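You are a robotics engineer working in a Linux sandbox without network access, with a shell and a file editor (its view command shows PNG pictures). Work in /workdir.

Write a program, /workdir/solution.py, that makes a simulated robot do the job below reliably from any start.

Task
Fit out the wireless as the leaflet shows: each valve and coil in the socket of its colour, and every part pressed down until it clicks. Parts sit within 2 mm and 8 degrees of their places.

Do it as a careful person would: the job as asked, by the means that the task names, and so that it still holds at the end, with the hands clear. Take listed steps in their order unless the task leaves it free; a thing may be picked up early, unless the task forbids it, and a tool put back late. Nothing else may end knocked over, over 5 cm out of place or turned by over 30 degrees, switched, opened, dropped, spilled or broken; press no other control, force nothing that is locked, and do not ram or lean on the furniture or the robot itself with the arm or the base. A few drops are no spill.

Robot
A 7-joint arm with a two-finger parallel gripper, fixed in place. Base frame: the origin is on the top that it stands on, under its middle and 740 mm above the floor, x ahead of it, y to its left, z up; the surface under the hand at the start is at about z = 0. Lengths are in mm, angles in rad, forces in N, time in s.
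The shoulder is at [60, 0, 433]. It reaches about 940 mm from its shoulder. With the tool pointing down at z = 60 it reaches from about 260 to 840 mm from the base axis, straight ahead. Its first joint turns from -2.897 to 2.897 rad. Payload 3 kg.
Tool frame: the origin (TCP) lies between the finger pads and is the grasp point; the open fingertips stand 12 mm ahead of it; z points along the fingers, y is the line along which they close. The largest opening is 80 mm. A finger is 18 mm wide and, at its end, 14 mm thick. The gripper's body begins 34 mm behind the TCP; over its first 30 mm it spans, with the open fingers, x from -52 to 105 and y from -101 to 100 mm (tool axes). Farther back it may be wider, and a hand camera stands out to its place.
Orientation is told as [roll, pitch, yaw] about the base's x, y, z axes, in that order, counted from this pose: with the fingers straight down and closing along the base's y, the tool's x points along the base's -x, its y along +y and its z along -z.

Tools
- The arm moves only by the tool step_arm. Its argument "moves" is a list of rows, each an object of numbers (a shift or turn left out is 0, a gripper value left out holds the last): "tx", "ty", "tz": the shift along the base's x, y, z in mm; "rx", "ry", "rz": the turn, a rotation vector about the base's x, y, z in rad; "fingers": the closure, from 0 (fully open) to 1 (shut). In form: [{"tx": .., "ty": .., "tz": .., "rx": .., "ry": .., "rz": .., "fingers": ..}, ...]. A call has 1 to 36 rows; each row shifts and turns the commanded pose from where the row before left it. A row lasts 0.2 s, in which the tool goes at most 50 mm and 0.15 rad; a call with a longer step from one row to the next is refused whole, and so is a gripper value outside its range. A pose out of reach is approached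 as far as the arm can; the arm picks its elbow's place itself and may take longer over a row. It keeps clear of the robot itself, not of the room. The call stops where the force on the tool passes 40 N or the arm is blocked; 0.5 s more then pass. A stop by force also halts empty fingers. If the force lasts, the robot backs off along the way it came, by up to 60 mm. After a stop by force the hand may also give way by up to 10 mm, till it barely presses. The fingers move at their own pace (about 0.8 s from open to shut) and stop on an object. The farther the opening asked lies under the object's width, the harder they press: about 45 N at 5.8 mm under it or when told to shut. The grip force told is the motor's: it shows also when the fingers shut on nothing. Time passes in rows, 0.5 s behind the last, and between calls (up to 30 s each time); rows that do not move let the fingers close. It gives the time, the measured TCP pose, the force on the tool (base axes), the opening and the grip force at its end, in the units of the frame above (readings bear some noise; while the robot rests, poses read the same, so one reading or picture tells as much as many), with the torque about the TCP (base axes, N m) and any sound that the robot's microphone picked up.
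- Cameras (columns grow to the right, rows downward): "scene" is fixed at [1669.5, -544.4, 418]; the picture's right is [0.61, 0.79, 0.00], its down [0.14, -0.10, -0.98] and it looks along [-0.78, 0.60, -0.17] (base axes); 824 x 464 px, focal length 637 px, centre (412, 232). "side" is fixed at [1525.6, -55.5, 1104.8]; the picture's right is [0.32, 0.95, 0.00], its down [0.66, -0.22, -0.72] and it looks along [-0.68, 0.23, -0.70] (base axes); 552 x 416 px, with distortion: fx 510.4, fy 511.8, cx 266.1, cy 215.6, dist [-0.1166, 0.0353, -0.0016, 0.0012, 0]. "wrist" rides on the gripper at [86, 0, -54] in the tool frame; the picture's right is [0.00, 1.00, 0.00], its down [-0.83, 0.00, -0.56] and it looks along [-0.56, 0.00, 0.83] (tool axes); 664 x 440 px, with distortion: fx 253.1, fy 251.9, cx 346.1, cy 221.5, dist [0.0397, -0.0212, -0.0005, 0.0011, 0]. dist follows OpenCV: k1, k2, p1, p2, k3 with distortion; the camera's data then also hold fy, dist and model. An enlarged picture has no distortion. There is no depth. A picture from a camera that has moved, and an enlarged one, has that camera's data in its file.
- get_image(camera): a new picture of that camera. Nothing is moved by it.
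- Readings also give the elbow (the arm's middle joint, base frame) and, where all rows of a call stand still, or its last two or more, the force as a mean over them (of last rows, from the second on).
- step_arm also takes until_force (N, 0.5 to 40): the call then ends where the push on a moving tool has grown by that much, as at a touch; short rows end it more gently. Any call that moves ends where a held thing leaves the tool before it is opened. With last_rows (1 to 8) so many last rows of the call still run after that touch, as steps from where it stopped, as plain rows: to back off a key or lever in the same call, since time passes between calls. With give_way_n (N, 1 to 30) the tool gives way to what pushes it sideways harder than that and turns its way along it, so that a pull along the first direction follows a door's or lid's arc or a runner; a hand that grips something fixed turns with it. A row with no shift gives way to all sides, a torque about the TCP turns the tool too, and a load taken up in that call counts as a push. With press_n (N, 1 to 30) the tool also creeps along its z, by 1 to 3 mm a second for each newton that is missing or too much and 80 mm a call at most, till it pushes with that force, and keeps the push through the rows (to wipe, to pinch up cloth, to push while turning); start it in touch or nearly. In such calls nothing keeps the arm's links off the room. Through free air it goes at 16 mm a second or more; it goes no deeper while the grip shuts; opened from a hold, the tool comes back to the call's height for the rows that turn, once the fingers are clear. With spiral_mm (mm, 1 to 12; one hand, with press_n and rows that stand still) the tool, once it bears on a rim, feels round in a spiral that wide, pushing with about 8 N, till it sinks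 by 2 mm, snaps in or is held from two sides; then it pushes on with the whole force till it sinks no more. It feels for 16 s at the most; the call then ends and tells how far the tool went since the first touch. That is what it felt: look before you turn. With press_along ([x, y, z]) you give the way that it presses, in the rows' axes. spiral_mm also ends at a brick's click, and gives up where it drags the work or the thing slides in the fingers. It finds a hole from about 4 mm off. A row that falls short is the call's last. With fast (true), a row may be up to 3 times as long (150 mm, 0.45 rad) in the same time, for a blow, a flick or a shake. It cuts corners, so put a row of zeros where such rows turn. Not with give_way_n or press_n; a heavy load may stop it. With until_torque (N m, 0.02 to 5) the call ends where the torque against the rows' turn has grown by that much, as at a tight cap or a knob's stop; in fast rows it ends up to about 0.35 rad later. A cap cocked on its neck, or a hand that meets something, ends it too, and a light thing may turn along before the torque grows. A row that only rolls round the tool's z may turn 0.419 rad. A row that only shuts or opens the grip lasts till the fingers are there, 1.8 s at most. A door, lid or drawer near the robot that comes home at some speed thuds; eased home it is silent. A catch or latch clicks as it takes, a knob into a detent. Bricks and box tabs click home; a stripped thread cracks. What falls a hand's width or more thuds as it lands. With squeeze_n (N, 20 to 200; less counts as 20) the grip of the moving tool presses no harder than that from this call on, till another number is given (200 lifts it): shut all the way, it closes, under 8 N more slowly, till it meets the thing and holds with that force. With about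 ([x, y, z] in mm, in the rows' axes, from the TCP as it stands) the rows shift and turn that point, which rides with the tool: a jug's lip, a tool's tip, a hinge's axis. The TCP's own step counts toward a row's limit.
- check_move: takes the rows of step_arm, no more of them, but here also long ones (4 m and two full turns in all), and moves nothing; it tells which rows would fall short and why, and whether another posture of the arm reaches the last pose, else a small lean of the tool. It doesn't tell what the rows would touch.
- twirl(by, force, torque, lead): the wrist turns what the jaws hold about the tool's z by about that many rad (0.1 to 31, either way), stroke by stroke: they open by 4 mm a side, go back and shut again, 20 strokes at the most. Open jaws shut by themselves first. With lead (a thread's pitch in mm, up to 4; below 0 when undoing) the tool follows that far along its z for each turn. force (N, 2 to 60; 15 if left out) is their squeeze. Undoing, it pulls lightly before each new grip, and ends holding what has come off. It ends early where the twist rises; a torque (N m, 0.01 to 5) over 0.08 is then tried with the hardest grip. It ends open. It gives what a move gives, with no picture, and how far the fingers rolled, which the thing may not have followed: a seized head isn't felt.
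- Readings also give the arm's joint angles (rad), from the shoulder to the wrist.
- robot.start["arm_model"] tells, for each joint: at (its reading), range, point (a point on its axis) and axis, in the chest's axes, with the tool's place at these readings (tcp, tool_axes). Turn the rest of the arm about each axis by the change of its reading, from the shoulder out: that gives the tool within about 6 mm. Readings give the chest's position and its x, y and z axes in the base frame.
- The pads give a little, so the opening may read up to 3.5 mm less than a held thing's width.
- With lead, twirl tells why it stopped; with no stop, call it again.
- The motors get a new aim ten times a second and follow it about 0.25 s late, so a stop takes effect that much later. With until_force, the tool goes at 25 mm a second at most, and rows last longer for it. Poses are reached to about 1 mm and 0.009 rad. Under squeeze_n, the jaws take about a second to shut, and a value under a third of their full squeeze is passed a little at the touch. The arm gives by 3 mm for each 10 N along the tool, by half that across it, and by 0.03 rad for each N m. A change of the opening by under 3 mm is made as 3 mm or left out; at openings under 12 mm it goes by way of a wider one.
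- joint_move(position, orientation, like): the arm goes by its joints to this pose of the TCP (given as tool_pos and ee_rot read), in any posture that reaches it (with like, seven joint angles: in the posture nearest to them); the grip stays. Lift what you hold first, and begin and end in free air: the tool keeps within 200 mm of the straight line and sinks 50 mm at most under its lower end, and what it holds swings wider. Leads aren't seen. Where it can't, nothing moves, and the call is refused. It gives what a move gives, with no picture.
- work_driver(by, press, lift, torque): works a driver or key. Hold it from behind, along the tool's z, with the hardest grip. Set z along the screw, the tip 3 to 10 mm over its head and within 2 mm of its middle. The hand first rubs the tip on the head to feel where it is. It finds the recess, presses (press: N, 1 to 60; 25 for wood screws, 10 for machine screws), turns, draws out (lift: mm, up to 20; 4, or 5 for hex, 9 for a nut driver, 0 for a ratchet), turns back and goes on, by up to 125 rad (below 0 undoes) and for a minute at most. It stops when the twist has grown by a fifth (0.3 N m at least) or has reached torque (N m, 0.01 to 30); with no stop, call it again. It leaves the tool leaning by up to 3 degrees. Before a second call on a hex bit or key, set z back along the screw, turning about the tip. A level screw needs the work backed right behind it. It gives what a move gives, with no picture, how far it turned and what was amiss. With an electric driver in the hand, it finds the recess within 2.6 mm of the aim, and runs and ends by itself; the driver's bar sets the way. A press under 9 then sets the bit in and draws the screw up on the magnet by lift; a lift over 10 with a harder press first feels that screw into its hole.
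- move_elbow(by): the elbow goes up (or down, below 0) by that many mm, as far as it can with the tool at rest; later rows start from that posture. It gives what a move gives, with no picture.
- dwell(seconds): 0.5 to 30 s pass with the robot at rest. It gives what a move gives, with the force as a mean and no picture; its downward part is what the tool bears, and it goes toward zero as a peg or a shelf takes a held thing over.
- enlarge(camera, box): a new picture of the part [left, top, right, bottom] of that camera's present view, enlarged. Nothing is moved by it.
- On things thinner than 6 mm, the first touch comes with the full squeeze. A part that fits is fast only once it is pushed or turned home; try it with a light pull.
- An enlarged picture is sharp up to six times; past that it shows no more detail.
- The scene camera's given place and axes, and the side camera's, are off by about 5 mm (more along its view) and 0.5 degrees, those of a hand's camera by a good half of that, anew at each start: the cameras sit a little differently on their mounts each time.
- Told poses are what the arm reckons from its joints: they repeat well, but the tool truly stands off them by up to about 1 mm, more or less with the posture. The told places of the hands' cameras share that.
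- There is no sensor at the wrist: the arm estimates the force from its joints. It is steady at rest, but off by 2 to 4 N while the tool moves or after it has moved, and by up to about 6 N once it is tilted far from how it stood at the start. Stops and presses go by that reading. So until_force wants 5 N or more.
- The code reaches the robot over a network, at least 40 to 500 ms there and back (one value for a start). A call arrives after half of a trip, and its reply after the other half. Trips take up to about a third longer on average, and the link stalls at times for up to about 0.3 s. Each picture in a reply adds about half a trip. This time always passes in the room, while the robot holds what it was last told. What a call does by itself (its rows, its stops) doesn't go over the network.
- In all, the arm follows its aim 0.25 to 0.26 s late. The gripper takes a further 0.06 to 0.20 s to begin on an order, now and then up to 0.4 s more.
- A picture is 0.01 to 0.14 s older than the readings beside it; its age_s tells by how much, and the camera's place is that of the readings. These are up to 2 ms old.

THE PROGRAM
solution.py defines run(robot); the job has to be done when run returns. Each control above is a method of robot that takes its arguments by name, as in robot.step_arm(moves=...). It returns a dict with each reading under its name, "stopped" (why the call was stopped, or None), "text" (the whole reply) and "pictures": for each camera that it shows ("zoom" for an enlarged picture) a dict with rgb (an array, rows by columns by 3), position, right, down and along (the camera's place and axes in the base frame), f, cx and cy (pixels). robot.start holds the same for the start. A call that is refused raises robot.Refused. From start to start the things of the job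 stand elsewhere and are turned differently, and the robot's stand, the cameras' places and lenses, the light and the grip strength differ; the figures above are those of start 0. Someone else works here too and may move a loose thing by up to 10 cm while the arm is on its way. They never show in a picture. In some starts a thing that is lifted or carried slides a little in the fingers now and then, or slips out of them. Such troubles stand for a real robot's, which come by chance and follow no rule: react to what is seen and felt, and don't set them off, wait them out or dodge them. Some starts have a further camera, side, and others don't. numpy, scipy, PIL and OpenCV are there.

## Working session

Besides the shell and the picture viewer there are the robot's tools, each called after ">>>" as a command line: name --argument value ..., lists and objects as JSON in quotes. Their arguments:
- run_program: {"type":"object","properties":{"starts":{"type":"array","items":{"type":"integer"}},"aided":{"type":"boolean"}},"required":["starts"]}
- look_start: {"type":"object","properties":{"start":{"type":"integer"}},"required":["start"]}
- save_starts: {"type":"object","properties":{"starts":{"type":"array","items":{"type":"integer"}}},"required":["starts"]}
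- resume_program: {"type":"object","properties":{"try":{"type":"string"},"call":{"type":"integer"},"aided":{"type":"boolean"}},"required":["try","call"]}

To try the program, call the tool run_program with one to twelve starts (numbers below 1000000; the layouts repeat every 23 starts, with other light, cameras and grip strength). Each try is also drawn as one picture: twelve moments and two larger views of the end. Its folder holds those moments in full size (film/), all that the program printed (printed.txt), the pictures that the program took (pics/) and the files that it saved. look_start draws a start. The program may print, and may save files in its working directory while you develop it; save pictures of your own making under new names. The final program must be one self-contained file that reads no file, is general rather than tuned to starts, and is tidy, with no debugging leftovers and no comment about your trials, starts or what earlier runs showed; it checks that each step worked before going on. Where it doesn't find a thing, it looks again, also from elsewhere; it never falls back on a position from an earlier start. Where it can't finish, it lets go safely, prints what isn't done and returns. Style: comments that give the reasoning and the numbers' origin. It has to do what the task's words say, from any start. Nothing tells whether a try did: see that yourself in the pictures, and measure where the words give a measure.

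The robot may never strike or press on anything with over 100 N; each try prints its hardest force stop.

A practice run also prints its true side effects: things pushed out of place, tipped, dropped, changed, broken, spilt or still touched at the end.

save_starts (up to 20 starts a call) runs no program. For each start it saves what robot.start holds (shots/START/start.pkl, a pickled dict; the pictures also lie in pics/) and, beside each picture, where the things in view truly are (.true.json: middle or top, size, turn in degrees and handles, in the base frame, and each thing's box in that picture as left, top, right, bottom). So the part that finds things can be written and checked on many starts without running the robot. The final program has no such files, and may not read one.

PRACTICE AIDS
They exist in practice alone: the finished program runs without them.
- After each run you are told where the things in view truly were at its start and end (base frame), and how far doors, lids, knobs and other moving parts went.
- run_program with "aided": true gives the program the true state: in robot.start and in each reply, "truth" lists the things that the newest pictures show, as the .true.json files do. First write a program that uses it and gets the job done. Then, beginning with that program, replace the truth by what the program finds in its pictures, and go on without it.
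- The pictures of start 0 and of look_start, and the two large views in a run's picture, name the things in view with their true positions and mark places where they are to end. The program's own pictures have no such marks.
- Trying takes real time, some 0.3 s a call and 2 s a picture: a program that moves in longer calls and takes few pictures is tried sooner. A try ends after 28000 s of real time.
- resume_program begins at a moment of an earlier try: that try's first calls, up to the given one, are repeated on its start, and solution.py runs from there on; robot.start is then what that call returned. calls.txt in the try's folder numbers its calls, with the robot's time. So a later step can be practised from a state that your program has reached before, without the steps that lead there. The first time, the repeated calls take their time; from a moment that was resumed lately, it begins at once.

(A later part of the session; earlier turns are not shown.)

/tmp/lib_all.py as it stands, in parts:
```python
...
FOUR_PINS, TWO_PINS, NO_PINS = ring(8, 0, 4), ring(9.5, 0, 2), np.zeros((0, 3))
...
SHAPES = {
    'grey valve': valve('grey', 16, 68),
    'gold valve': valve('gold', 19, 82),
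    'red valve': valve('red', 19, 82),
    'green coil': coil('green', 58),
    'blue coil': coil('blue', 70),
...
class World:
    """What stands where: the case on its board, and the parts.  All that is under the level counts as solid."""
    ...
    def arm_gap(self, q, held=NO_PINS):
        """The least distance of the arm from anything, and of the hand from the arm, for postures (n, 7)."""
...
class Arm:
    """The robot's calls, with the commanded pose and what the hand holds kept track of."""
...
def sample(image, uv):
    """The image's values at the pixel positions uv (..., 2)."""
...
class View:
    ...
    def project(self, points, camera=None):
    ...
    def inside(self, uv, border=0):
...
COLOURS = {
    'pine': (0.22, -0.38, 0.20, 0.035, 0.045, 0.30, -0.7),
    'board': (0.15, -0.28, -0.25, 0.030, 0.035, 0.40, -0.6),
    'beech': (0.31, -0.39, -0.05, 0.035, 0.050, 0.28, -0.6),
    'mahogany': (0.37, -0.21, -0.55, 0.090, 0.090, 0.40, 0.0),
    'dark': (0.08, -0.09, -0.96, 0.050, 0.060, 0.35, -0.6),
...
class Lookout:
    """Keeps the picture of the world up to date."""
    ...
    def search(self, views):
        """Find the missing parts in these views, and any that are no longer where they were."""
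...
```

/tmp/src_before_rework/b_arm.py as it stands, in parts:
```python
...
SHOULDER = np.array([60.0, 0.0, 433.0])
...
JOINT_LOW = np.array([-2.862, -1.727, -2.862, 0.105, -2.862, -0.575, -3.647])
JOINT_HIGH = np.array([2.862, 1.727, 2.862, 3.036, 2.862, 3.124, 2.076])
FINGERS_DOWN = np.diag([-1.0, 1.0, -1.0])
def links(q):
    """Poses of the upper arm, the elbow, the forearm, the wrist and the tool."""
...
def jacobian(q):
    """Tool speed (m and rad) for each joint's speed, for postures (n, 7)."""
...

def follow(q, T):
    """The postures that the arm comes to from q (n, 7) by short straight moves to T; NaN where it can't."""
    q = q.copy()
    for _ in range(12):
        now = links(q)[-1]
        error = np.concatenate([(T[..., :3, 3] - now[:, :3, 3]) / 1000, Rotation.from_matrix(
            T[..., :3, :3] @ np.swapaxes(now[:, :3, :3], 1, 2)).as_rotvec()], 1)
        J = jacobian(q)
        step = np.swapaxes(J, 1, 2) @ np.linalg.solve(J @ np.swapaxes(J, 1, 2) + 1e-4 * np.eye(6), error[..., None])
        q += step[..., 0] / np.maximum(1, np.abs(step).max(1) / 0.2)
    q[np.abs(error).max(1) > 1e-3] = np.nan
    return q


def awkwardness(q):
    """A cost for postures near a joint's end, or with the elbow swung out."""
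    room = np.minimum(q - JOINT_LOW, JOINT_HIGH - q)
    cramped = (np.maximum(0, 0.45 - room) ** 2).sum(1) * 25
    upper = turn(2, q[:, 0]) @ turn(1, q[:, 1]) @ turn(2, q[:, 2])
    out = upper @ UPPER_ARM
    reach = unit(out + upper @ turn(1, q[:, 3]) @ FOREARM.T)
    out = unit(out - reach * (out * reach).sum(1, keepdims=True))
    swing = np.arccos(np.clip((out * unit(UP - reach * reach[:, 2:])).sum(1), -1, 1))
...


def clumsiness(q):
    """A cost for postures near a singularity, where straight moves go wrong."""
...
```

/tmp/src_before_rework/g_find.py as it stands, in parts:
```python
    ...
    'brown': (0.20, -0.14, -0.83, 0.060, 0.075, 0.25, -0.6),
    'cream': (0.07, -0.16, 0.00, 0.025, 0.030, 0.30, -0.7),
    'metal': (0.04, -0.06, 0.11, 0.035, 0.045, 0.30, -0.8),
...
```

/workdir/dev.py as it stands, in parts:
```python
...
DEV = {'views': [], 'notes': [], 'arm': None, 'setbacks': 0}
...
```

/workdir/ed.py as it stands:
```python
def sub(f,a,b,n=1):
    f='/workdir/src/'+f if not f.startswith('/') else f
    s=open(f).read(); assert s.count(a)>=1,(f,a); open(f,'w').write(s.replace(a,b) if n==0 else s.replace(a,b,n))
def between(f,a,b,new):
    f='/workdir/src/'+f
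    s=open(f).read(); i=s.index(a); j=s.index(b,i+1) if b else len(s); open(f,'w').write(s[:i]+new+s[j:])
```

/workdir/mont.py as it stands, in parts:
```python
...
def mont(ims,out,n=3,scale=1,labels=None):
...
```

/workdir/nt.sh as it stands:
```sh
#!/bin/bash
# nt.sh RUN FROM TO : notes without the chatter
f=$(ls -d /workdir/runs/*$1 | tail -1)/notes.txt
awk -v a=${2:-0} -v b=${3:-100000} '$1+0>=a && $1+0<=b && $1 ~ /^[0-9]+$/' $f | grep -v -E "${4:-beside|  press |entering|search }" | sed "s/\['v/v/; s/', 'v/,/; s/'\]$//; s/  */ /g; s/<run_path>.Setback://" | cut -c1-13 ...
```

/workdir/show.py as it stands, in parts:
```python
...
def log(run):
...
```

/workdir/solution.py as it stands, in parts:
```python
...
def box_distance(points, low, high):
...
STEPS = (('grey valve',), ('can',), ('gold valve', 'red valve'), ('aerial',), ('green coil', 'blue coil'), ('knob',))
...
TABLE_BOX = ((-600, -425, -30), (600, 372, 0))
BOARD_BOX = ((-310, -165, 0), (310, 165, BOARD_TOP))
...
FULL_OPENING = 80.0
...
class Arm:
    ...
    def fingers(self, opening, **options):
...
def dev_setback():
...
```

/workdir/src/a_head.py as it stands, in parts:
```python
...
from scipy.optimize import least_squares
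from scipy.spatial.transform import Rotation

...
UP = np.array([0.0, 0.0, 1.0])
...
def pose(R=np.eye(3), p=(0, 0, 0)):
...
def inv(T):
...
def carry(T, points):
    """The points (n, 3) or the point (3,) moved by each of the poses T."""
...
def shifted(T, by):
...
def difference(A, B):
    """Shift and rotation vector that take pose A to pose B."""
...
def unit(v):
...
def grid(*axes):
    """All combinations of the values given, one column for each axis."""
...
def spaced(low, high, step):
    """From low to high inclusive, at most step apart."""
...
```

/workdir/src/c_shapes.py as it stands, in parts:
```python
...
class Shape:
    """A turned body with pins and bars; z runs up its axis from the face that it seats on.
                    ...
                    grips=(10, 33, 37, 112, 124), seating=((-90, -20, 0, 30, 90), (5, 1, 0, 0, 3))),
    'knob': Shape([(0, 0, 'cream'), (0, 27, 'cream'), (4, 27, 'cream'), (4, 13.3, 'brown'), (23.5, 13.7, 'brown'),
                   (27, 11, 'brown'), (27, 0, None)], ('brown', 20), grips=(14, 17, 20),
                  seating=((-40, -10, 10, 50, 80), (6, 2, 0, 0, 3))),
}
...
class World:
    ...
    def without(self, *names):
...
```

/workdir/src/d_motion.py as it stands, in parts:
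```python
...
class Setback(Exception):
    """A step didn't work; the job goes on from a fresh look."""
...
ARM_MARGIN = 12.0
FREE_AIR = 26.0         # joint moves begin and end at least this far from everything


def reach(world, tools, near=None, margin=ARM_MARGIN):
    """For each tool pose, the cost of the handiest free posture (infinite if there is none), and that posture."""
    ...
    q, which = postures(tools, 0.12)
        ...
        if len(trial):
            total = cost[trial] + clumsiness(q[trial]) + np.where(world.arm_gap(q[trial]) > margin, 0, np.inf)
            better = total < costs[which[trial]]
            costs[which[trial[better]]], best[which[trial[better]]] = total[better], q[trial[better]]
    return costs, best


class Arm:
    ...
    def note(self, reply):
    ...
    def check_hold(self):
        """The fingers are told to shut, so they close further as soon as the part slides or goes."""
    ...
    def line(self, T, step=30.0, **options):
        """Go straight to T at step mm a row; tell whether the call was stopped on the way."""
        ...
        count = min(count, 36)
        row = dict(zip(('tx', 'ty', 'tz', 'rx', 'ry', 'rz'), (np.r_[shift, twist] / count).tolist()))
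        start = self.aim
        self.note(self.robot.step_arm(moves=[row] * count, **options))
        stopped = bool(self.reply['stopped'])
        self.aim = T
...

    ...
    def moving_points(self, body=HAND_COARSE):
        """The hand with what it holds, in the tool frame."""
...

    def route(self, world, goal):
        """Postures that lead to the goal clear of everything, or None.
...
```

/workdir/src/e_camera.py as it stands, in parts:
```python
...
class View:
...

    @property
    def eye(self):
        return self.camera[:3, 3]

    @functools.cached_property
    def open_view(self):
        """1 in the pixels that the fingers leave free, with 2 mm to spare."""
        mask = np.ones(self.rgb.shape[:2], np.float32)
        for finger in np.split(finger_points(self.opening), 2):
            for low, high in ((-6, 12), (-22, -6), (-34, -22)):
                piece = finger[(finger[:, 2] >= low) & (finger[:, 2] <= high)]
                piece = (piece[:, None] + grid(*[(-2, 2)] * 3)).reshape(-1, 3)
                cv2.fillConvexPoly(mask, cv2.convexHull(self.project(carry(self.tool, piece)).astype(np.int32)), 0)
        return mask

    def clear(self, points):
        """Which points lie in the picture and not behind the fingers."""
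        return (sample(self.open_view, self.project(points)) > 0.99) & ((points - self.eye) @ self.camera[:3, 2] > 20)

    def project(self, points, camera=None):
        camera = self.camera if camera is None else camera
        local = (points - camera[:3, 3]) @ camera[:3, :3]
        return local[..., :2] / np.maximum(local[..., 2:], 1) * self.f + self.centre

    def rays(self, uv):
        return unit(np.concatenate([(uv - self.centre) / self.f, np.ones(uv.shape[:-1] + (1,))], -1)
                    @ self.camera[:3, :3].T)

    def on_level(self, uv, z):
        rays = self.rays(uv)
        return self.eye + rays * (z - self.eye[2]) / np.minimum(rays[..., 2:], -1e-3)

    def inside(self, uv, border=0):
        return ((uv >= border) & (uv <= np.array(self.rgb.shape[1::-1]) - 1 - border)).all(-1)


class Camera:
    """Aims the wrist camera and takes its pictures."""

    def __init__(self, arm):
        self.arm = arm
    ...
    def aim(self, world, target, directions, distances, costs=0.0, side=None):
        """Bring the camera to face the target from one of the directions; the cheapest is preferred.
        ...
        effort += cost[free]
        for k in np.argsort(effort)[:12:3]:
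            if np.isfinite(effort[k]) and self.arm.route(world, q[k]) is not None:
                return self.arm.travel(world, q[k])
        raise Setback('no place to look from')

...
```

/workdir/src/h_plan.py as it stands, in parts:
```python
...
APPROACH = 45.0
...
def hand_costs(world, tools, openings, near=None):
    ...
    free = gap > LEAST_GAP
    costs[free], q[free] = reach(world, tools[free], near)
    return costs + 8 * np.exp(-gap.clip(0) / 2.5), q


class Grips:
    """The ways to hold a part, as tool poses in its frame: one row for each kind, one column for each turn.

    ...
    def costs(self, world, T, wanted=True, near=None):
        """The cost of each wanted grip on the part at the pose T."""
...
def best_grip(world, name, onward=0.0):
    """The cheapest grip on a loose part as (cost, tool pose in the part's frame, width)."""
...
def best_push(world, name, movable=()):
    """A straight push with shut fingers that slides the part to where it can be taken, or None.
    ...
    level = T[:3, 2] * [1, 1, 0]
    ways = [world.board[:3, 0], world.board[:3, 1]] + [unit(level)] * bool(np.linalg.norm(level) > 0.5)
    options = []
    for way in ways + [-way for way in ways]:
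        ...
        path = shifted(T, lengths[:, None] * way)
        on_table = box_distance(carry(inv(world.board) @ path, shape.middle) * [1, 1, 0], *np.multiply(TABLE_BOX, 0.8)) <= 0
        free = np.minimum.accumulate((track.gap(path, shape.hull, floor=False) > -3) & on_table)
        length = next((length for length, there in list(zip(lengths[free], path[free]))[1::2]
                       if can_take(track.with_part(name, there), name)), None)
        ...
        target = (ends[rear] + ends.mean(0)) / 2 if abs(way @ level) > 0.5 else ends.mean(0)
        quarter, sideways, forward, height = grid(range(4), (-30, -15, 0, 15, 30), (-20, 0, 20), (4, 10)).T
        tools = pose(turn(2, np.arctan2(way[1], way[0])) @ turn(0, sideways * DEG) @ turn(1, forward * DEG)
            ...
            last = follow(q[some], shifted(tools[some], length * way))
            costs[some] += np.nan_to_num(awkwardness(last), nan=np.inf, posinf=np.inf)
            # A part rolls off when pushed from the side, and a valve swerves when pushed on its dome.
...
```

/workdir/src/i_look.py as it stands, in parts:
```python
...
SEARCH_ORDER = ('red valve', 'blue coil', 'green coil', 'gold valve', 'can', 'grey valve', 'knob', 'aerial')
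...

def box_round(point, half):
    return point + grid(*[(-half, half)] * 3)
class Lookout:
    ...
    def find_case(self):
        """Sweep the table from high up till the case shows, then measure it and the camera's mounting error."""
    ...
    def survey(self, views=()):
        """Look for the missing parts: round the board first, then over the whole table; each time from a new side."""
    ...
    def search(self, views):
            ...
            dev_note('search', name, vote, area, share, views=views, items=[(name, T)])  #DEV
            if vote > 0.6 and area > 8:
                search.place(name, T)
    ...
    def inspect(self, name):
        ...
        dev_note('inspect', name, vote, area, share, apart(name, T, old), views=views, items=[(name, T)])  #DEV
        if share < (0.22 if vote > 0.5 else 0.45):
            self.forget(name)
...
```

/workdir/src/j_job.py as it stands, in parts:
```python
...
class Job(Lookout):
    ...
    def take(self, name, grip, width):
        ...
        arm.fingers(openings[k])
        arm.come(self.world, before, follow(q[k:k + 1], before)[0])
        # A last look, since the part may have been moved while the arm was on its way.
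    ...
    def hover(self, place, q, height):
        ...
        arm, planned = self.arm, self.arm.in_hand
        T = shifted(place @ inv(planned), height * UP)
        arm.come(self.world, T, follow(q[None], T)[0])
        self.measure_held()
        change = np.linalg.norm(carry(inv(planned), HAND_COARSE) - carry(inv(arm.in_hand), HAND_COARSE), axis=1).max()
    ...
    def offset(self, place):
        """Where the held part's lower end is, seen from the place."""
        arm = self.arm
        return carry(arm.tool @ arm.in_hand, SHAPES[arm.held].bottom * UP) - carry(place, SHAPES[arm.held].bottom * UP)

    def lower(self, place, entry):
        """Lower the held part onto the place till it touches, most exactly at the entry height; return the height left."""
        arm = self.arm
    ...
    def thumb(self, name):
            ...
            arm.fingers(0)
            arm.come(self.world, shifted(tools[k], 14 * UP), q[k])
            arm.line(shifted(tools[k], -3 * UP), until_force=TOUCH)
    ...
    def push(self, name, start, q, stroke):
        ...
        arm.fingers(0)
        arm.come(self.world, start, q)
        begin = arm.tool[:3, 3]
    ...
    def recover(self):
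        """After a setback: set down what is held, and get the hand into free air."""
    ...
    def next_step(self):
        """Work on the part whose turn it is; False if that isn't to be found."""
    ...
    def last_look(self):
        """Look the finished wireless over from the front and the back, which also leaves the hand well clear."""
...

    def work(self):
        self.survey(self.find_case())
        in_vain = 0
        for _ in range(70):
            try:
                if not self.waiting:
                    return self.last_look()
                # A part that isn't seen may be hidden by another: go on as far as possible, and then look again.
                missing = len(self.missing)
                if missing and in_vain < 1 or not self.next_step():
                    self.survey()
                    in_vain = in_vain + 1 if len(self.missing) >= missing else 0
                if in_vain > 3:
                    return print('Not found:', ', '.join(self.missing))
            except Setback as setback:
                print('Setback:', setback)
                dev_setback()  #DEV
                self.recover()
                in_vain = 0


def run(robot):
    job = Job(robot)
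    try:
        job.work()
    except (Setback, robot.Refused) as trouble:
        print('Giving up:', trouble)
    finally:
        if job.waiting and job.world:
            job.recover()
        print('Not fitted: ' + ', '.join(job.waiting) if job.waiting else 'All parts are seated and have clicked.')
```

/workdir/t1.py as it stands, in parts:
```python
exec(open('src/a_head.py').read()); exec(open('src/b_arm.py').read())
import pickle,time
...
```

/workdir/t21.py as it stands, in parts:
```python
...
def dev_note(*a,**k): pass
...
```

```bash
cd /workdir; cp -r src src_015; cat > /tmp/e.py <<'E'
from ed import *
between('b_arm.py','def follow(q, T):','def awkwardness(q):','''def follow(q, T, rounds=12):
    """The postures that the arm comes to from q (n, 7) by short straight moves to T; NaN where it can't."""
    lost = np.isnan(q).any(1)
    q = np.nan_to_num(q)
    low, high = np.minimum(JOINT_LOW, q - 0.01), np.maximum(JOINT_HIGH, q + 0.01)
    for _ in range(rounds):
        now = links(q)[-1]
        error = np.concatenate([(T[..., :3, 3] - now[:, :3, 3]) / 1000, Rotation.from_matrix(
            T[..., :3, :3] @ np.swapaxes(now[:, :3, :3], 1, 2)).as_rotvec()], 1)
        J = jacobian(q)
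        step = np.swapaxes(J, 1, 2) @ np.linalg.solve(J @ np.swapaxes(J, 1, 2) + 1e-4 * np.eye(6), error[..., None])
        q += step[..., 0] / np.maximum(1, np.abs(step).max(1) / 0.2)
    q[lost | (np.abs(error).max(1) > 1e-3) | ((q < low) | (q > high)).any(1)] = np.nan
    return q


def trace(q, path):
    """The postures on the way from q through the tool poses of the path; None if the arm can't follow smoothly."""
    found = [q[None]]
    for T in path:
        found.append(follow(found[-1], T, 5))
        if not np.abs(found[-1] - found[-2]).max() < 0.35:
            return None
    return np.concatenate(found[1:])


''')
sub('d_motion.py','''FREE_AIR = 26.0         # joint moves begin and end at least this far from everything
''','''LEAST_ARM_GAP = 4.0     # where there is no other way; the balls that stand for the arm are on the large side
FREE_AIR = 24.0         # long moves begin and end at least this far from everything
WIDE_BERTH = 70.0       # the same for joint moves, whose path is not known exactly
CARRY_STEP = 14.0       # 70 mm/s: a round part that slips out at a brisker pace rolls off the table
HAND_CORNERS = grid((-50, 105), (-100, 100), (-150, 0))
''')
sub('d_motion.py','''            total = cost[trial] + clumsiness(q[trial]) + np.where(world.arm_gap(q[trial]) > margin, 0, np.inf)
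''','''            total = cost[trial] + clumsiness(q[trial]) + crowding(world, q[trial], margin)
''')
sub('d_motion.py','''def reach(world''','''def crowding(world, q, margin=ARM_MARGIN):
    """A cost for postures in which the arm is nearer to something than the margin."""
    gap = world.arm_gap(q)
    return np.where(gap > LEAST_ARM_GAP, 1.5 * np.maximum(margin - gap, 0), np.inf)


def as_row(shift, twist):
    return dict(zip(('tx', 'ty', 'tz', 'rx', 'ry', 'rz'), np.r_[shift, twist].tolist()))


def round_the_column(a, b, t, bulge=0.0):
    """Points at the shares t (n, 1) of the way from a to b, which bends round the robot's own column."""
    points, arc = a + t * (b - a), np.sin(np.pi * t)
    out = points[:, :2] - SHOULDER[:2]
    radius = np.linalg.norm(out, axis=1, keepdims=True)
    least = np.minimum(380, radius[0] + t * (radius[-1] - radius[0]) + 0.25 * np.linalg.norm(b - a) * arc)
    points[:, :2] = SHOULDER[:2] + unit(out) * (np.maximum(radius, least) + bulge * arc)
    return points


def reach(world''')
sub('d_motion.py','''        row = dict(zip(('tx', 'ty', 'tz', 'rx', 'ry', 'rz'), (np.r_[shift, twist] / count).tolist()))
        start = self.aim
        self.note(self.robot.step_arm(moves=[row] * count, **options))
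''','''        start = self.aim
        self.note(self.robot.step_arm(moves=[as_row(shift / count, twist / count)] * count, **options))
''')
between('d_motion.py','    def route(self, world, goal):',None,'''    @property
    def load(self):
        """A few points on what is held, in the tool frame."""
        return carry(self.in_hand, SHAPES[self.held].hull[::8]) if self.held else NO_PINS

    def in_rows(self, path):
        """The path of tool poses, cut evenly into steps that are fit to be rows."""
        def steps(points):
            return np.linalg.norm(np.diff(carry(path, points), axis=0), axis=-1).max(-1, initial=0)

        turns = Rotation.from_matrix(path[:, :3, :3])
        effort = np.max([steps(HAND_CORNERS) / 32, (turns[1:] * turns[:-1].inv()).magnitude() / 0.12,
                         steps(self.load.mean(0, keepdims=True) if self.held else NO_PINS) / CARRY_STEP], 0)
        done = np.r_[0, np.cumsum(effort + 1e-6)]
        at = spaced(0, done[-1], 1)
        return pose(Slerp(done, turns)(at).as_matrix(), np.stack([np.interp(at, done, x) for x in path[:, :3, 3].T], 1))

    def course(self, world, goal, inner=None):
        """Rows that lead clear of everything to the tool pose of the posture goal, or None.

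        The way is as low as things allow, so that what is carried has not far to fall.  In straight moves the
        arm picks its posture itself; that has to be about as good as the goal, or as what the goal leads to
        at the pose inner.
        """
        points, ends = self.moving_points(), np.stack([self.aim, links(goal)[-1]])
        middle = pose(p=self.load.mean(0) if self.held else np.zeros(3))
        (a, b), twist = (ends @ middle)[:, :3, 3], difference(*ends)[1]
        t = np.linspace(0, 1, int((np.linalg.norm(b - a) + 200 * np.abs(goal - self.q).max()) / 25) + 3)[:, None]
        lifts = np.arange(0, 330, 12.0)

        def margins(gaps, most):
            """The ends may be nearer to things than is kept on the way."""
            away = np.arange(len(gaps))
            return np.minimum(most, np.minimum(gaps[0] + away, gaps[-1] + away[::-1])) - 2

        def handiness(q):
            q = q[None] if inner is None else follow(q[None], inner)
            return np.inf if np.isnan(q).any() else (awkwardness(q) + clumsiness(q) + crowding(world, q))[0]

        # The tool turns the shortest way, or else as it would if all joints went evenly.
        turnings = (Rotation.from_rotvec(t * twist).as_matrix() @ ends[0, :3, :3],
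                    links(self.q + t * (goal - self.q))[-1][:, :3, :3])
        for (bulge, extra), R in itertools.product(((0, 0), (0, 70), (90, 30), (90, 150)), turnings):
            path = pose(R, round_the_column(a, b, t, bulge)) @ inv(middle)
            path[0] = self.aim
            gaps = world.gap(path, points)
            margin = margins(gaps, 20)
            low = gaps < margin
            free = world.gap(shifted(path[low, None], lifts[:, None] * UP), points) > margin[low, None]
            if not free[:, -1].all():
                continue
            lift = extra * np.sqrt(np.sin(np.pi * t[:, 0]).clip(0))
            lift[low] = np.maximum(lift[low], lifts[len(lifts) - free[:, ::-1].argmin(1)])
            for _ in range(len(t) ** 2):        # like a string drawn taut over the obstacles
                lift[1:-1] = np.maximum(lift[1:-1], (lift[:-2] + lift[2:]) / 2)
            rows = self.in_rows(shifted(path, lift[:, None] * UP))
            q = trace(self.q, rows)
            if q is None or not handiness(q[-1]) < max(handiness(goal), 1) + 1:
                continue
            gaps, arm_gaps = world.gap(rows, points), world.arm_gap(q, self.load)
            if ((gaps > margins(gaps, 12) - 1) & (arm_gaps > margins(arm_gaps, 20))).all():
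                return rows
        return None

    def arrive(self, T):
        """Make sure that a long move has ended at T."""
        arrived = np.linalg.norm(T[:3, 3] - self.tool[:3, 3]) < 5
        self.aim, self.lag = T if arrived else self.tool, np.zeros(6)
        self.check_hold()
        if not arrived:
            raise Setback(f'a move was stopped ({self.reply["stopped"]})')

    def glide(self, rows):
        for first in range(0, len(rows) - 1, 36):
            some = rows[first:first + 37]
            self.note(self.robot.step_arm(moves=[as_row(*difference(A, B)) for A, B in zip(some, some[1:])]))
            self.arrive(some[-1])

    def route(self, world, goal):
        """Postures for joint moves that lead to the goal well clear of everything, or None.

        The joints go evenly from here to there, corrected so that the tool keeps to an arch over the table.
        """
        points = self.moving_points()

        def gaps(q):
            return np.minimum(world.gap(links(q)[-1], points), world.arm_gap(q, self.load))

        def arch(a, b, lift):
            t = np.linspace(0, 1, int(np.abs(b - a).max() / 0.7) + 2 + (lift > 0) * 2)[:, None]
            q = a + t * (b - a)
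            want = round_the_column(*links(np.stack([a, b]))[-1][:, :3, 3], t)
            want += lift * np.sqrt(np.sin(np.pi * t).clip(0)) * UP
            for _ in range(15):
                room = np.sqrt(np.clip(np.minimum(q - JOINT_LOW, JOINT_HIGH - q), 0, 0.5))
                J = jacobian(q)[:, :3] * room[:, None]
                error = (want - links(q)[-1][:, :3, 3])[..., None] / 1000
                move = np.swapaxes(J, 1, 2) @ np.linalg.solve(J @ np.swapaxes(J, 1, 2) + 2e-3 * np.eye(3), error)
                q[1:-1] = np.clip(q + (move[..., 0] * room).clip(-0.15, 0.15), JOINT_LOW + 0.1, JOINT_HIGH - 0.1)[1:-1]
            return q

        def clear(path):
            fine = np.concatenate([np.linspace(a, b, int(np.abs(b - a).max() / 0.05) + 3)[:-1]
                                   for a, b in zip(path, path[1:])] + [path[-1:]])
            gap = gaps(fine)
            return (gap > min(35, gap[0] - 1, gap[-1] - 1)).all() and np.abs(np.diff(path, axis=0)).max() < 1.1

        for lift in (0, 50, 110, 180, 260):
            path = arch(self.q, goal, lift)
            if clear(path):
                return path
        draw = np.random.default_rng(0)
        for _ in range(60):
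            via = np.clip((self.q + goal) / 2 + draw.normal(0, 0.6, 7), JOINT_LOW + 0.2, JOINT_HIGH - 0.2)
            if gaps(via[None])[0] > 35:
                path = np.concatenate([arch(self.q, via, 40), arch(via, goal, 40)[1:]])
                if clear(path):
                    return path
        return None

    def swing(self, world, goal):
        """Change over to the posture goal by joint moves, out in the open."""
        path = self.route(world, goal)
        if path is None:
            raise Setback('no free way for the arm')
        for q in path[1:]:
            T = links(q)[-1]
            try:
                self.note(self.robot.joint_move(
                    position=T[:3, 3].tolist(), like=q.tolist(),
                    orientation=Rotation.from_matrix(T[:3, :3] @ FINGERS_DOWN).as_euler('xyz').tolist()))
            except self.robot.Refused as refusal:
                dev_note('refused', self.q, q, self.tool[:3, 3], T[:3, 3], T[:3, 2], path=path)  #DEV
                raise Setback(f'a move was refused ({refusal})') from None
            self.arrive(T)

    def travel(self, world, goal, inner=None):
        """Go through free air to the tool pose of the posture goal, by straight moves if they will do."""
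        rows = self.course(world, goal, inner)
        if rows is None:
            dev_note('  swing', self.held, self.q, goal, goal=goal, inner=inner, level=world.level)  #DEV
            self.rise(world, WIDE_BERTH)
            self.swing(world, self.way_out(world, links(goal)[-1], goal, WIDE_BERTH)[1])
            rows = self.in_rows(np.stack([self.aim, links(goal)[-1]]))
        self.glide(rows)

    def way_out(self, world, T, q, room):
        """The nearest pose with this much room that a straight move from T leads to, and the posture there."""
        points, options = self.moving_points(), []
        lengths = np.arange(0, 250, 8.0)
        outward = unit((T[:3, 3] - SHOULDER) * [1, 1, 0])
        for k, way in enumerate((UP, unit(2 * UP - T[:3, 2]), unit(UP - T[:3, 2]), -T[:3, 2], unit(2 * UP + outward),
                                 unit(UP + 2 * outward), unit(2 * UP - outward))):
            path = shifted(T, lengths[:, None] * way)
            there = follow(np.tile(q, (len(path), 1)), path)
            count = np.r_[np.isnan(there).any(1), True].argmax()
            if count:
                gap = world.gap(path[:count], points, within=room + 5)
                gap = np.minimum(gap, world.arm_gap(there[:count]) + room / 3)
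                # Beside the robot's own column there may be no more room however high the hand goes.
                end = np.argmax(gap > min(room, gap.max() - 1))
                squeeze = np.maximum(min(gap[0], 4) - gap[:end + 1].min(), 0)
                options.append((squeeze + 0.5 * k + 8 * max(1 - gap[end] / room, 0), path[end], there[end]))
        if not options:
            raise Setback('no straight way out')
        return min(options, key=lambda option: option[0])[1:]

    def come(self, world, T, inner, q):
        """Go to the pose T among things, through free air first and then feeling its way.

        From there the arm has to get on to the pose inner, which the posture q suits.
        """
        outside, posture = self.way_out(world, T, follow(q[None], T)[0], FREE_AIR)
        self.travel(world, posture, inner)
        if np.linalg.norm(outside[:3, 3] - T[:3, 3]) > 1 and self.line(T, until_force=10):
            self.line(outside)
            raise Setback('the hand met something on its way in')

    def rise(self, world, room=FREE_AIR):
        """Get out into free air."""
        outside = self.way_out(world, self.aim, self.q, room)[0]
        if np.linalg.norm(outside[:3, 3] - self.aim[:3, 3]) > 1:
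            self.line(outside, step=10 if self.held else 20)
''')
sub('a_head.py','import Rotation','import Rotation, Slerp')
sub('e_camera.py','''        for k in np.argsort(effort)[:12:3]:
            if np.isfinite(effort[k]) and self.arm.route(world, q[k]) is not None:
                return self.arm.travel(world, q[k])
''','''        best = [k for k in np.argsort(effort)[:12:3] if np.isfinite(effort[k])]
        for k in best:
            rows = self.arm.course(world, q[k])
            if rows is not None:
                return self.arm.glide(rows)
        for k in best:
            with contextlib.suppress(Setback):
                return self.arm.travel(world, q[k])
''')
sub('h_plan.py','''    costs[free], q[free] = reach(world, tools[free], near)
    return''','''    costs[free], q[free] = reach(world, tools[free], near)
    for away in (tools @ pose(p=-APPROACH * UP), shifted(tools, 35 * UP)):
        some = np.flatnonzero(np.isfinite(costs))
        if len(some):
            costs[some[np.isnan(follow(q[some], away[some], 6)).any(1)]] = np.inf
    return''')
sub('j_job.py',"arm.come(self.world, before, follow(q[k:k + 1], before)[0])","arm.come(self.world, before, T @ grip, q[k])")
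sub('j_job.py','''        T = shifted(place @ inv(planned), height * UP)
        arm.come(self.world, T, follow(q[None], T)[0])
''','''        arm.come(self.world, shifted(place @ inv(planned), height * UP), place @ inv(planned), q)
''')
sub('j_job.py',"shifted(tools[k], 14 * UP), q[k])","shifted(tools[k], 14 * UP), tools[k], q[k])")
sub('j_job.py',"arm.come(self.world, start, q)","arm.come(self.world, start, shifted(start, stroke), q)")
E
python /tmp/e.py; python build.py
```

```text
2436 lines
```

```bash
cd /workdir; cat > t24.py <<'E'
from show import *
import time
np.set_printoptions(suppress=True,precision=2,linewidth=200)
def dev_note(*a,**k): pass
class R: pass
for run in sys.argv[1:]:
    L=log(run); N=[n for n in L['notes'] if n.get('q') is not None and n['parts']]
    arm=Arm.__new__(Arm); res=[]
    for a,b in zip(N,N[1:]):
        wa,wb=a['line'].split()[2],b['line'].split()[2]
        if np.abs(a['q']-b['q']).max()<0.3: continue
        held=None
        if wb=='held': held=' '.join(b['line'].split()[3:5]); held=held if held in SHAPES else held.split()[0]
        if wb not in('held','before'): continue
        W=World(L['case'],a['parts']); arm.q=a['q']; arm.aim=arm.tool=links(a['q'])[-1]; arm.held=held; arm.in_hand=a['in_hand']; arm.opening=40
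        if held and held in W.parts: continue
        t=time.time()
        goal=arm.way_out(W,links(b['q'])[-1],b['q'],FREE_AIR)[1]
        rows=arm.course(W,goal,links(b['q'])[-1]); t=time.time()-t
        if rows is None: print(run,b['line'][:30],'NONE %.1fs'%t,a['q'],goal)
        else: res.append((len(rows),t,bool(held),(rows[:,2,3].max()-max(rows[0,2,3],rows[-1,2,3]))))
    res=np.array(res); print(run,len(res),'rows',res[:,0].mean().round(),'cpu',res[:,1].mean().round(2),'held',res[:,2].sum(),'over',res[:,3].round())
E
python t24.py 015_start0 015_start3 015_start6 015_start7 015_start11
```

```text
015_start0 22 rows 26.0 cpu 0.09 held 8.0 over [ 0.  0.  0.  3.  0.  0.  0.  0.  0. 42. 48.  0.  0.  0.  0.  0.  0.  0. 83.  0.  0. 46.]
015_start3 16 rows 26.0 cpu 0.08 held 5.0 over [ 0.  0.  3.  0.  0.  0.  0.  0.  0.  0.  0.  0.  0.  0.  0. 63.]
015_start6 51 t184 before can 61.00 0.56  NONE 0.2s [0.54 0.61 0.09 2.12 0.52 1.16 1.61] [ 1.95  0.56 -0.74  2.7   2.5   0.52  1.41]
015_start6 17 rows 20.0 cpu 0.08 held 4.0 over [  0.   0.  30.   0.   0.   0.  24.   0. 125.   0.   0.  39.   0.   0.   0.   0.   0.]
015_start7 259 t806 before knob 47.26 0.6 NONE 0.3s [ 0.22  0.34 -0.14  2.64  0.84  0.84  1.61] [-0.81  0.63  0.7   2.82 -2.35  0.31  0.98]
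015_start7 264 t834 held knob 0.75 False  NONE 0.5s [-0.81  0.63  0.73  2.82 -2.3   0.31  0.96] [-0.02  0.51  0.52  2.24 -0.31  0.57 -2.15]
015_start7 14 rows 38.0 cpu 0.11 held 4.0 over [ 0.  0.  5.  0.  0.  0.  0.  0. 27.  0.  5.  0.  0.  0.]
015_start11 20 t132 before knob 47.26 0.64 NONE 0.2s [ 0.95  0.28  0.36  2.65 -0.34  0.54 -2.36] [ 0.68  0.51  0.35  2.7  -1.82  0.17 -1.67]
015_start11 174 t611 before green coil 38. NONE 0.2s [ 0.4   0.7   0.09  2.16  0.76  1.26 -0.67] [ 1.9   0.57 -0.65  2.61  2.42  0.51 -3.07]
015_start11 14 rows 27.0 cpu 0.09 held 4.0 over [44.  0.  0.  4.  0.  0.  0.  0.  0.  0.  0.  0.  0.  0.]
```

```bash
cd /workdir; ./nt.sh 015_start11 272 300 "beside" | head -12; python show.py 015_start11 v114,v115,v116,v117 0.8
```

```text
272 t971 seat costs 0.91 
273 t975 !! SETBACK <run_path>.Dropped: the knob left the fingers 
274 t998 search knob 0.00 0.00 0.00 v116,117
275 t1056 search knob -0.01 69.77 0.54 v122,123
276 t1075 search knob 0.16 54.29 0.38 v126,127
277 t1104 search knob -1.33 0.56 0.09 v132,133
278 t1126 search knob 0.26 50.32 0.40 v136,137
279 t1162 search knob 0.11 89.88 0.44 v142,143
280 t1182 search knob 1.14 2.25 0.29 v146,147
281 t1214 search knob 0.13 51.51 0.10 v152,153
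```

View /workdir/pics/a.png

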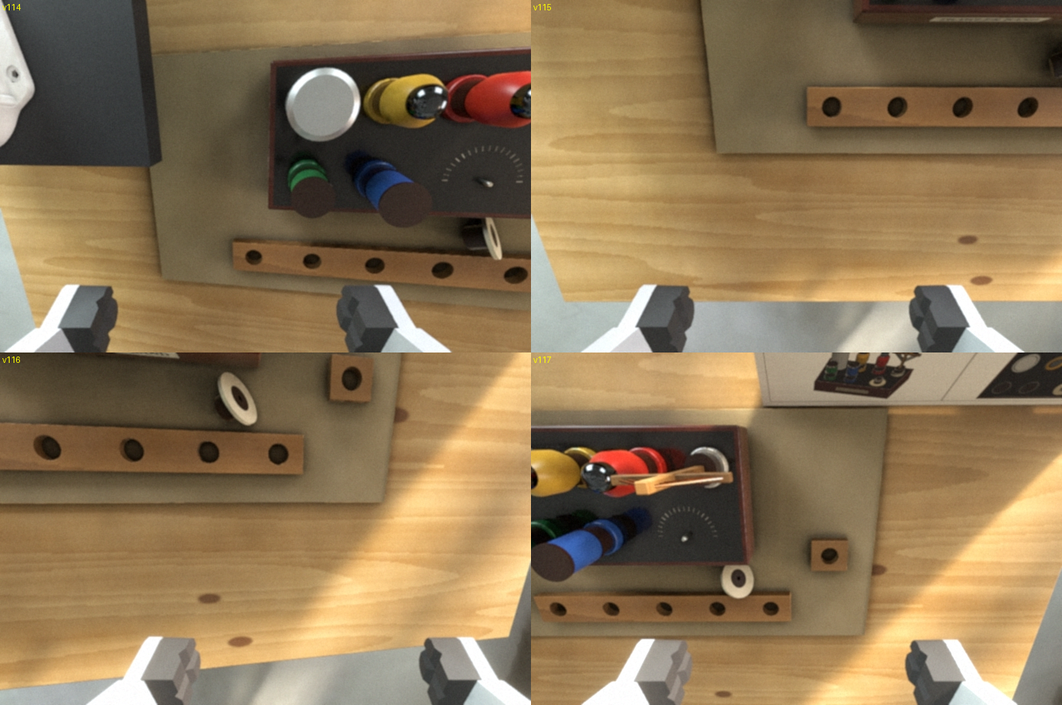

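```bash
cd /workdir; cat > /tmp/e.py <<'E'
from ed import *
sub('c_shapes.py',"""    'knob': Shape([(0, 0, 'cream'), (0, 27, 'cream'), (4, 27, 'cream'), (4, 13.3, 'brown'), (23.5, 13.7, 'brown'),
                   (27, 11, 'brown'), (27, 0, None)], ('brown', 20), grips=(14, 17, 20),
""","""    'knob': Shape([(0, 0, 'brown'), (0, 13, 'cream'), (0, 27, 'cream'), (4, 27, 'cream'), (4, 13.3, 'brown'),
                   (23.5, 13.7, 'brown'), (27, 11, 'brown'), (27, 0, None)], ('brown', 14), grips=(2, 14, 17, 20),
""")
E
python /tmp/e.py; cat > t25.py <<'E'
from show import *
np.set_printoptions(suppress=True,precision=2,linewidth=200)
def dev_note(*a,**k):
    print(*[('%.2f'%x if isinstance(x,float) else x) for x in a], [ (T[:3,3].round(),T[:3,2]) for _,T in k.get('items',[])]); global last; last=k
L=log(sys.argv[1])
for i in map(int,sys.argv[2].split(',')):
    n=L['notes'][i]; lk=Lookout.__new__(Lookout); lk.world=World(L['case'],n['parts']); lk.white=L['white']; lk.seated=set(n['seated']); lk.spins={}
    class A: held=None
    lk.arm=A
    V=[L['views'][k] for k in n['views']]
    lk.search(V)
for t in V[0].truth or []:
    if 'knob' in t['name']: print(t)
name,T=last['items'][0]
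ims=[]
for v in V[:6]:
    uv=v.project(carry(T,SHAPES[name].middle))
    if v.inside(uv): 
        im=draw(v,[(name,T)],lk.world.without(name),3); u=(uv*3).astype(int); ims.append(im[max(0,u[1]-150):u[1]+150,max(0,u[0]-150):u[0]+150])
mont([cv2.resize(i,(300,300)) for i in ims],'pics/a.png',4,1,['']*len(ims))
E
python t25.py 015_start11 274,275,276,278
```

```text
Traceback (most recent call last):
  File "/workdir/t25.py", line 11, in <module>
    lk.search(V)
    ~~~~~~~~~^^^
  File "/tmp/lib_all.py", line 1850, in search
    dev_note('search', name, vote, area, share, views=views, items=[(name, T)])  #DEV
    ^^^^^^^^
NameError: name 'dev_note' is not defined
```

```bash
cd /workdir; sed -i 's/^L=log(sys.argv\[1\])/import data; data.dev_note=dev_note\nL=log(sys.argv[1])/' t25.py; python t25.py 015_start11 274,275,276,278
```

```text
search knob 0.65 52.35 0.54 [(array([239., 600.,  34.]), array([ 0.42, -0.75, -0.51]))]
search knob 0.60 79.17 0.54 [(array([239., 600.,  34.]), array([ 0.43, -0.75, -0.51]))]
search knob 0.18 55.44 0.36 [(array([238., 599.,  32.]), array([ 0.41, -0.75, -0.52]))]
search knob 0.38 51.44 0.37 [(array([240., 600.,  33.]), array([ 0.41, -0.76, -0.51]))]
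{'name': 'tuning knob', 'centre': [245.0, 588.0, 27.0], 'size': [54.0, 54.0, 27.0], 'yaw': 41.0, 'tilt': 120, 'foot_top_z': [-10.0, 64.0]}
```

```bash
cd /workdir; for k in search inspect before; do echo == $k; cat runs/01[45]_*/notes.txt | grep -E "^[0-9]+ t[0-9]+ $k " | sed 's/ valve/valve/; s/ coil/coil/' | awk -v k=$k '{ if(k=="before") print $4,$7,$8,$6; else print $4,$5,$6,$7}' > /tmp/s.txt; wc -l < /tmp/s.txt; echo lowvote; sort -k2 -n /tmp/s.txt | awk '$3>8' | head -12 | tr '\n' ';'; echo; echo lowshare; sort -k4 -n /tmp/s.txt | awk '$3>8'| head -12 | tr '\n' ';'; echo; echo lowarea;  sort -k3 -n /tmp/s.txt | head -8 | tr '\n' ';'; echo; done
```

```text
== search
128
lowvote
knob -0.01 69.77 0.54;knob 0.11 89.88 0.44;knob 0.13 51.51 0.10;knob 0.16 54.29 0.38;knob 0.26 50.32 0.40;greyvalve 0.98 14.79 0.18;goldvalve 1.01 33.77 0.55;aerial 1.07 81.27 0.40;knob 1.36 43.43 0.44;aerial 1.42 87.79 0.47;redvalve 1.42 59.23 0.40;redvalve 1.51 52.37 0.41;
lowshare
knob 0.13 51.51 0.10;aerial 1.81 56.72 0.17;greyvalve 0.98 14.79 0.18;aerial 2.03 45.19 0.24;greencoil 2.06 68.95 0.28;greencoil 1.74 157.81 0.29;bluecoil 2.26 47.70 0.32;redvalve 2.18 146.77 0.34;greencoil 1.84 73.51 0.35;aerial 1.90 57.01 0.36;aerial 2.58 35.42 0.36;can 2.04 130.97 0.36;
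lowarea
greyvalve 0.00 0.00 0.02;greyvalve 0.00 0.00 0.40;knob 0.00 0.00 0.00;greyvalve 0.03 0.07 0.40;greyvalve -0.07 0.23 0.42;knob -1.33 0.56 0.09;greyvalve 0.82 1.16 0.16;greyvalve 1.06 1.30 0.27;
== inspect
170
lowvote
greyvalve -1.28 12.57 0.43;greyvalve -0.96 9.81 0.48;goldvalve 0.57 28.12 0.59;greencoil 0.66 32.67 0.14;aerial 0.71 53.49 0.50;knob 0.73 34.40 0.78;knob 0.85 39.11 0.27;knob 0.92 36.17 0.26;knob 0.93 38.28 0.72;knob 0.94 13.93 0.13;knob 0.97 39.22 0.42;knob 1.06 38.29 0.67;
lowshare
knob 0.94 13.93 0.13;greencoil 0.66 32.67 0.14;knob 1.23 40.87 0.22;knob 0.92 36.17 0.26;knob 0.85 39.11 0.27;aerial 1.73 50.67 0.37;aerial 1.50 42.71 0.39;knob 1.16 39.33 0.40;knob 1.81 34.30 0.40;aerial 1.58 45.93 0.41;knob 0.97 39.22 0.42;greyvalve -1.28 12.57 0.43;
lowarea
greyvalve -2.77 3.68 0.46;greyvalve -0.96 9.81 0.48;greyvalve -1.28 12.57 0.43;knob 0.94 13.93 0.13;greyvalve 2.01 27.80 0.52;goldvalve 0.57 28.12 0.59;knob 1.84 30.61 0.72;redvalve 1.18 31.29 0.51;
== before
131
lowvote
knob -2.34 19.30 0.02;knob -2.21 20.00 0.03;aerial -0.09 26.06 0.49;goldvalve -0.01 14.75 0.53;knob 0.34 15.88 0.74;aerial 0.54 20.65 0.45;aerial 0.57 20.77 0.42;knob 0.57 12.09 0.73;aerial 0.58 20.75 0.39;aerial 0.59 20.66 0.46;aerial 0.69 19.91 0.43;aerial 0.73 20.77 0.42;
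lowshare
knob -2.34 19.30 0.02;knob -2.21 20.00 0.03;knob 1.01 18.67 0.13;can 2.49 37.55 0.36;aerial 0.58 20.75 0.39;aerial 0.57 20.77 0.42;aerial 0.73 20.77 0.42;redvalve 2.30 22.33 0.42;aerial 0.69 19.91 0.43;aerial 0.85 20.81 0.43;goldvalve 1.99 22.44 0.43;greyvalve 1.77 16.52 0.43;
lowarea
knob 0.96 1.96 0.33;knob 1.86 2.43 0.31;redvalve 1.83 8.77 0.49;redvalve 2.15 9.31 0.60;redvalve 1.50 9.86 0.50;bluecoil 1.74 10.73 0.57;knob 0.57 12.09 0.73;bluecoil 2.20 14.39 0.63;
```

```bash
cd /workdir; cat >> t25.py <<'E'
sh=SHAPES[name]
for v in V:
    P=carry(T,sh.points); N=sh.normals@T[:3,:3].T; f=((unit(v.eye-P)*N).sum(1)>0.4)&v.clear(P)
    for c in ('cream','brown'):
        m=f&(sh.colours==c)
        if m.sum()>5:
            lg=np.log(sample(v.rgb,v.project(P[m]))/L['white']+0.1); F=np.c_[lg[:,0]-lg[:,1],lg[:,2]-lg[:,1],lg.max(1)]
            print(c,m.sum(),np.median(F,0),F.std(0),COLOURS[c][:3])
E
python t25.py 015_start11 274; python t25.py 015_start11 7 | tail -8
```

```text
search knob 0.65 52.35 0.54 [(array([239., 600.,  34.]), array([ 0.42, -0.75, -0.51]))]
{'name': 'tuning knob', 'centre': [245.0, 588.0, 27.0], 'size': [54.0, 54.0, 27.0], 'yaw': 41.0, 'tilt': 120, 'foot_top_z': [-10.0, 64.0]}
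cream 15 [ 0.1  -0.2   0.08] [0.08 0.05 0.49] (0.07, -0.16, 0.0)
brown 40 [ 0.13 -0.16 -1.24] [0.05 0.07 0.54] (0.2, -0.14, -0.83)
brown 12 [ 0.17 -0.14 -1.31] [0.04 0.08 0.2 ] (0.2, -0.14, -0.83)
cream 140 [ 0.12 -0.22  0.25] [0.02 0.02 0.17] (0.07, -0.16, 0.0)
brown 67 [ 0.22 -0.24 -0.79] [0.08 0.04 0.57] (0.2, -0.14, -0.83)
cream 136 [ 0.12 -0.19  0.29] [0.05 0.03 0.31] (0.07, -0.16, 0.0)
brown 60 [ 0.15 -0.19 -0.27] [0.04 0.04 0.52] (0.2, -0.14, -0.83)
search knob 1.85 57.92 0.45 [(array([111., 279.,  10.]), array([0.  , 0.01, 1.  ]))]
search aerial 2.03 45.19 0.24 [(array([210., 726.,  21.]), array([-0.01, -0.01,  1.  ]))]
{'name': 'tuning knob', 'centre': [111.0, 278.0, 24.0], 'size': [54.0, 54.0, 27.0], 'yaw': 23.0, 'tilt': 0, 'foot_top_z': [10.0, 37.0]}Traceback (most recent call last):
  File "/workdir/t25.py", line 21, in <module>
    mont([cv2.resize(i,(300,300)) for i in ims],'pics/a.png',4,1,['']*len(ims))
    ~~~~^^^^^^^^^^^^^^^^^^^^^^^^^^^^^^^^^^^^^^^^^^^^^^^^^^^^^^^^^^^^^^^^^^^^^^^
  File "/workdir/mont.py", line 5, in mont
    w=max(i.width for i in ims);h=max(i.height for i in ims)
ValueError: max() iterable argument is empty
```

```bash
cd /workdir; cat > /tmp/e.py <<'E'
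from ed import *
sub('g_find.py',"'cream': (0.07, -0.16, 0.00, 0.025, 0.030, 0.30, -0.7)","'cream': (0.09, -0.18, 0.08, 0.028, 0.032, 0.30, -0.7)")
sub('i_look.py',"if vote > 0.6 and area > 8:","if area > 8 and plausible(vote, share):")
sub('i_look.py',"if share < (0.22 if vote > 0.5 else 0.45):","if share < 0.22 or not plausible(vote, share):")
sub('i_look.py','''def box_round(''','''def plausible(vote, share):
    """A part that is really there gets a vote of about 2 for its colours, and half of its outline lies on edges."""
    return vote + 4 * share > 1.6


def box_round(''')
sub('h_plan.py','''    ways = [world.board[:3, 0], world.board[:3, 1]] + [unit(level)] * bool(np.linalg.norm(level) > 0.5)
''','''    rolls = np.linalg.norm(level) > 0.5 and not shape.bars
    ways = [world.board[:3, :3] @ unit(np.array(way, float)) for way in [(1, 0, 0), (0, 1, 0), (1, 1, 0), (1, -1, 0)]]
    ways = ways[:2] + [unit(level)] if rolls else ways
''')
sub('h_plan.py','''        on_table = box_distance(carry(inv(world.board) @ path, shape.middle) * [1, 1, 0], *np.multiply(TABLE_BOX, 0.8)) <= 0
        free = np.minimum.accumulate((track.gap(path, shape.hull, floor=False) > -3) & on_table)
''','''        x, y, _ = carry(inv(world.board) @ path, shape.middle).T
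        # Distances outside the table's edge and the board's.  What rolls over the board's edge would run away.
        table, board = [np.max([low[0] - x, x - high[0], low[1] - y, y - high[1]], 0) for low, high in (TABLE_BOX, BOARD_BOX)]
        free = (track.gap(path, shape.hull, floor=False) > -3) & (table < max(table[0] + 1, -80))
        if board[0] > 0 or rolls and abs(way @ level) < 0.9:
            free &= board * np.sign(board[0]) > min(abs(board[0]) - 1, 40)
        free = np.minimum.accumulate(free)
''')
sub('h_plan.py',"grid(range(4), (-30, -15, 0, 15, 30), (-20, 0, 20), (4, 10)).T","grid(range(4), range(-45, 46, 15), range(-40, 41, 20), (4, 10)).T")
sub('h_plan.py',"costs[some] += np.nan_to_num(awkwardness(last), nan=np.inf, posinf=np.inf)","costs[some] += np.where(np.isnan(last).any(1), np.inf, awkwardness(np.nan_to_num(last)))")
between('j_job.py','    def work(self):',None,'''    def work(self):
        in_vain = setbacks = 0
        for _ in range(90):
            try:
                if not self.world:
                    self.survey(self.find_case())
                if not self.waiting:
                    return self.last_look()
                # A part that isn't seen may be hidden by another: go on as far as possible, and then look again.
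                missing, left = len(self.missing), len(self.waiting)
                if missing and in_vain < 1 or not self.next_step():
                    self.survey()
                    in_vain = in_vain + 1 if len(self.missing) >= missing else 0
                if in_vain > 3:
                    return print('Not found:', ', '.join(self.missing))
                setbacks *= len(self.waiting) == left
            # A ValueError is what a fit makes of a picture that shows nothing of use.
            except (Setback, self.arm.robot.Refused, ValueError) as setback:
                print('Setback:', setback)
                dev_setback()  #DEV
                self.recover()
                in_vain, setbacks = 0, setbacks + 1
                if setbacks > 14:
                    return print('Too many setbacks with one part.')


def run(robot):
    job = Job(robot)
    try:
        job.work()
    finally:
        if job.waiting:
            job.recover()
        print('Not fitted: ' + ', '.join(job.waiting) if job.waiting else 'All parts are seated and have clicked.')
''')
sub('j_job.py','''        arm = self.arm
        for _ in range(4):
            with contextlib.suppress(Setback):''','''        arm = self.arm
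        if not self.world:
            return
        for _ in range(4):
            with contextlib.suppress(Setback, arm.robot.Refused, ValueError):''')
sub('j_job.py','''        with contextlib.suppress(Setback):
            if arm.held:''','''        with contextlib.suppress(Setback, arm.robot.Refused):
            if arm.held:''')
E
python /tmp/e.py
cat > xdrop.py <<'E'

DEV_MAX_SETBACKS = 30
DEV.update(lost=set(), drops=0, rng=np.random.default_rng(int(time.time() * 1000) % 2 ** 31), pending=None)
KEY = {'grey valve': 'grey radio', 'gold valve': 'gold radio', 'red valve': 'red radio', 'can': 'screening can', 'aerial': 'frame aerial', 'knob': 'tuning knob', 'green coil': 'green tuning', 'blue coil': 'blue tuning'}
_glide = Arm.glide


def _drop_glide(self, rows):
    if not self.held or len(rows) < 5 or DEV['drops'] >= 9 or DEV['rng'].random() > 0.5:
        return _glide(self, rows)
    DEV['drops'] += 1
    k = int(DEV['rng'].integers(0, len(rows) - 3))
    first = max(0, k - 25)
    if first:
        _glide(self, rows[:first + 1])
    some = rows[first:k + 4]
    moves = [as_row(*difference(A, B)) for A, B in zip(some, some[1:])]
    moves[k - first]['fingers'] = float(max(0, 1 - (self.opening + 7) / 80))
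    name, B = self.held, inv(DEV['job'].world.board)
    T = B @ rows[k + 2] @ self.in_hand
    v = carry(B @ rows[k + 3] @ self.in_hand, SHAPES[name].middle) - carry(T, SHAPES[name].middle)
    self.note(self.robot.step_arm(moves=moves))
    self.aim = some[-1]
    self.fingers(FULL_OPENING * 0 + self.opening + 3)
    self.robot.dwell(seconds=6)
    truth = self.robot.enlarge(camera='wrist', box=[100, 100, 200, 200]).get('truth') or []
    end = [t for t in truth if KEY[name] in t['name']]
    where = carry(B, np.array(end[0]['centre'])) if end else np.full(3, np.nan)
    dev_note('## DROP', name, 'at', carry(T, SHAPES[name].middle).round(), 'axis', T[:3, 2].round(1), 'v', (v * 5).round(), '->', where.round(), end[0].get('tilt') if end else None)
    self.grip_width = 99
    self.check_hold()
    dev_note('## still held', self.opening)
    raise Setback('dev: caught again')


Arm.glide = _drop_glide
_view = dev_view


def dev_view(view, arm, reply):
    _view(view, arm, reply)
    for t in reply.get('truth') or []:
        for name, key in KEY.items():
            if key in t['name'] and t['centre'][2] < -100 and name not in DEV['lost']:
                DEV['lost'].add(name); dev_note('## LOST', name)


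Lookout.missing = property(lambda self: [n for n in SEARCH_ORDER if n not in self.world.parts and n != self.arm.held and n not in DEV['lost']])
Job.waiting = property(lambda self: [n for step in STEPS for n in step if n not in self.seated and n not in DEV['lost']])
E
python build.py; cp solution.py /tmp/plain.py; python - <<'E'
exec(open('/workdir/t23.py').read().split('g=grips_of')[0])
import time
t=time.time(); print(best_grip(W,'knob')[0],time.time()-t); t=time.time(); p=best_push(W,'knob'); print(p and (p[0][:3,2],p[1],p[2]),time.time()-t)
E
```

```text
2453 lines
[113.12 239.89   9.7 ] [-240.52  126.35   10.5 ] [175.25 480.21  -0.8 ] 89.8147901679044
15.089251940623502 0.3848283290863037
None 3.402886390686035
```

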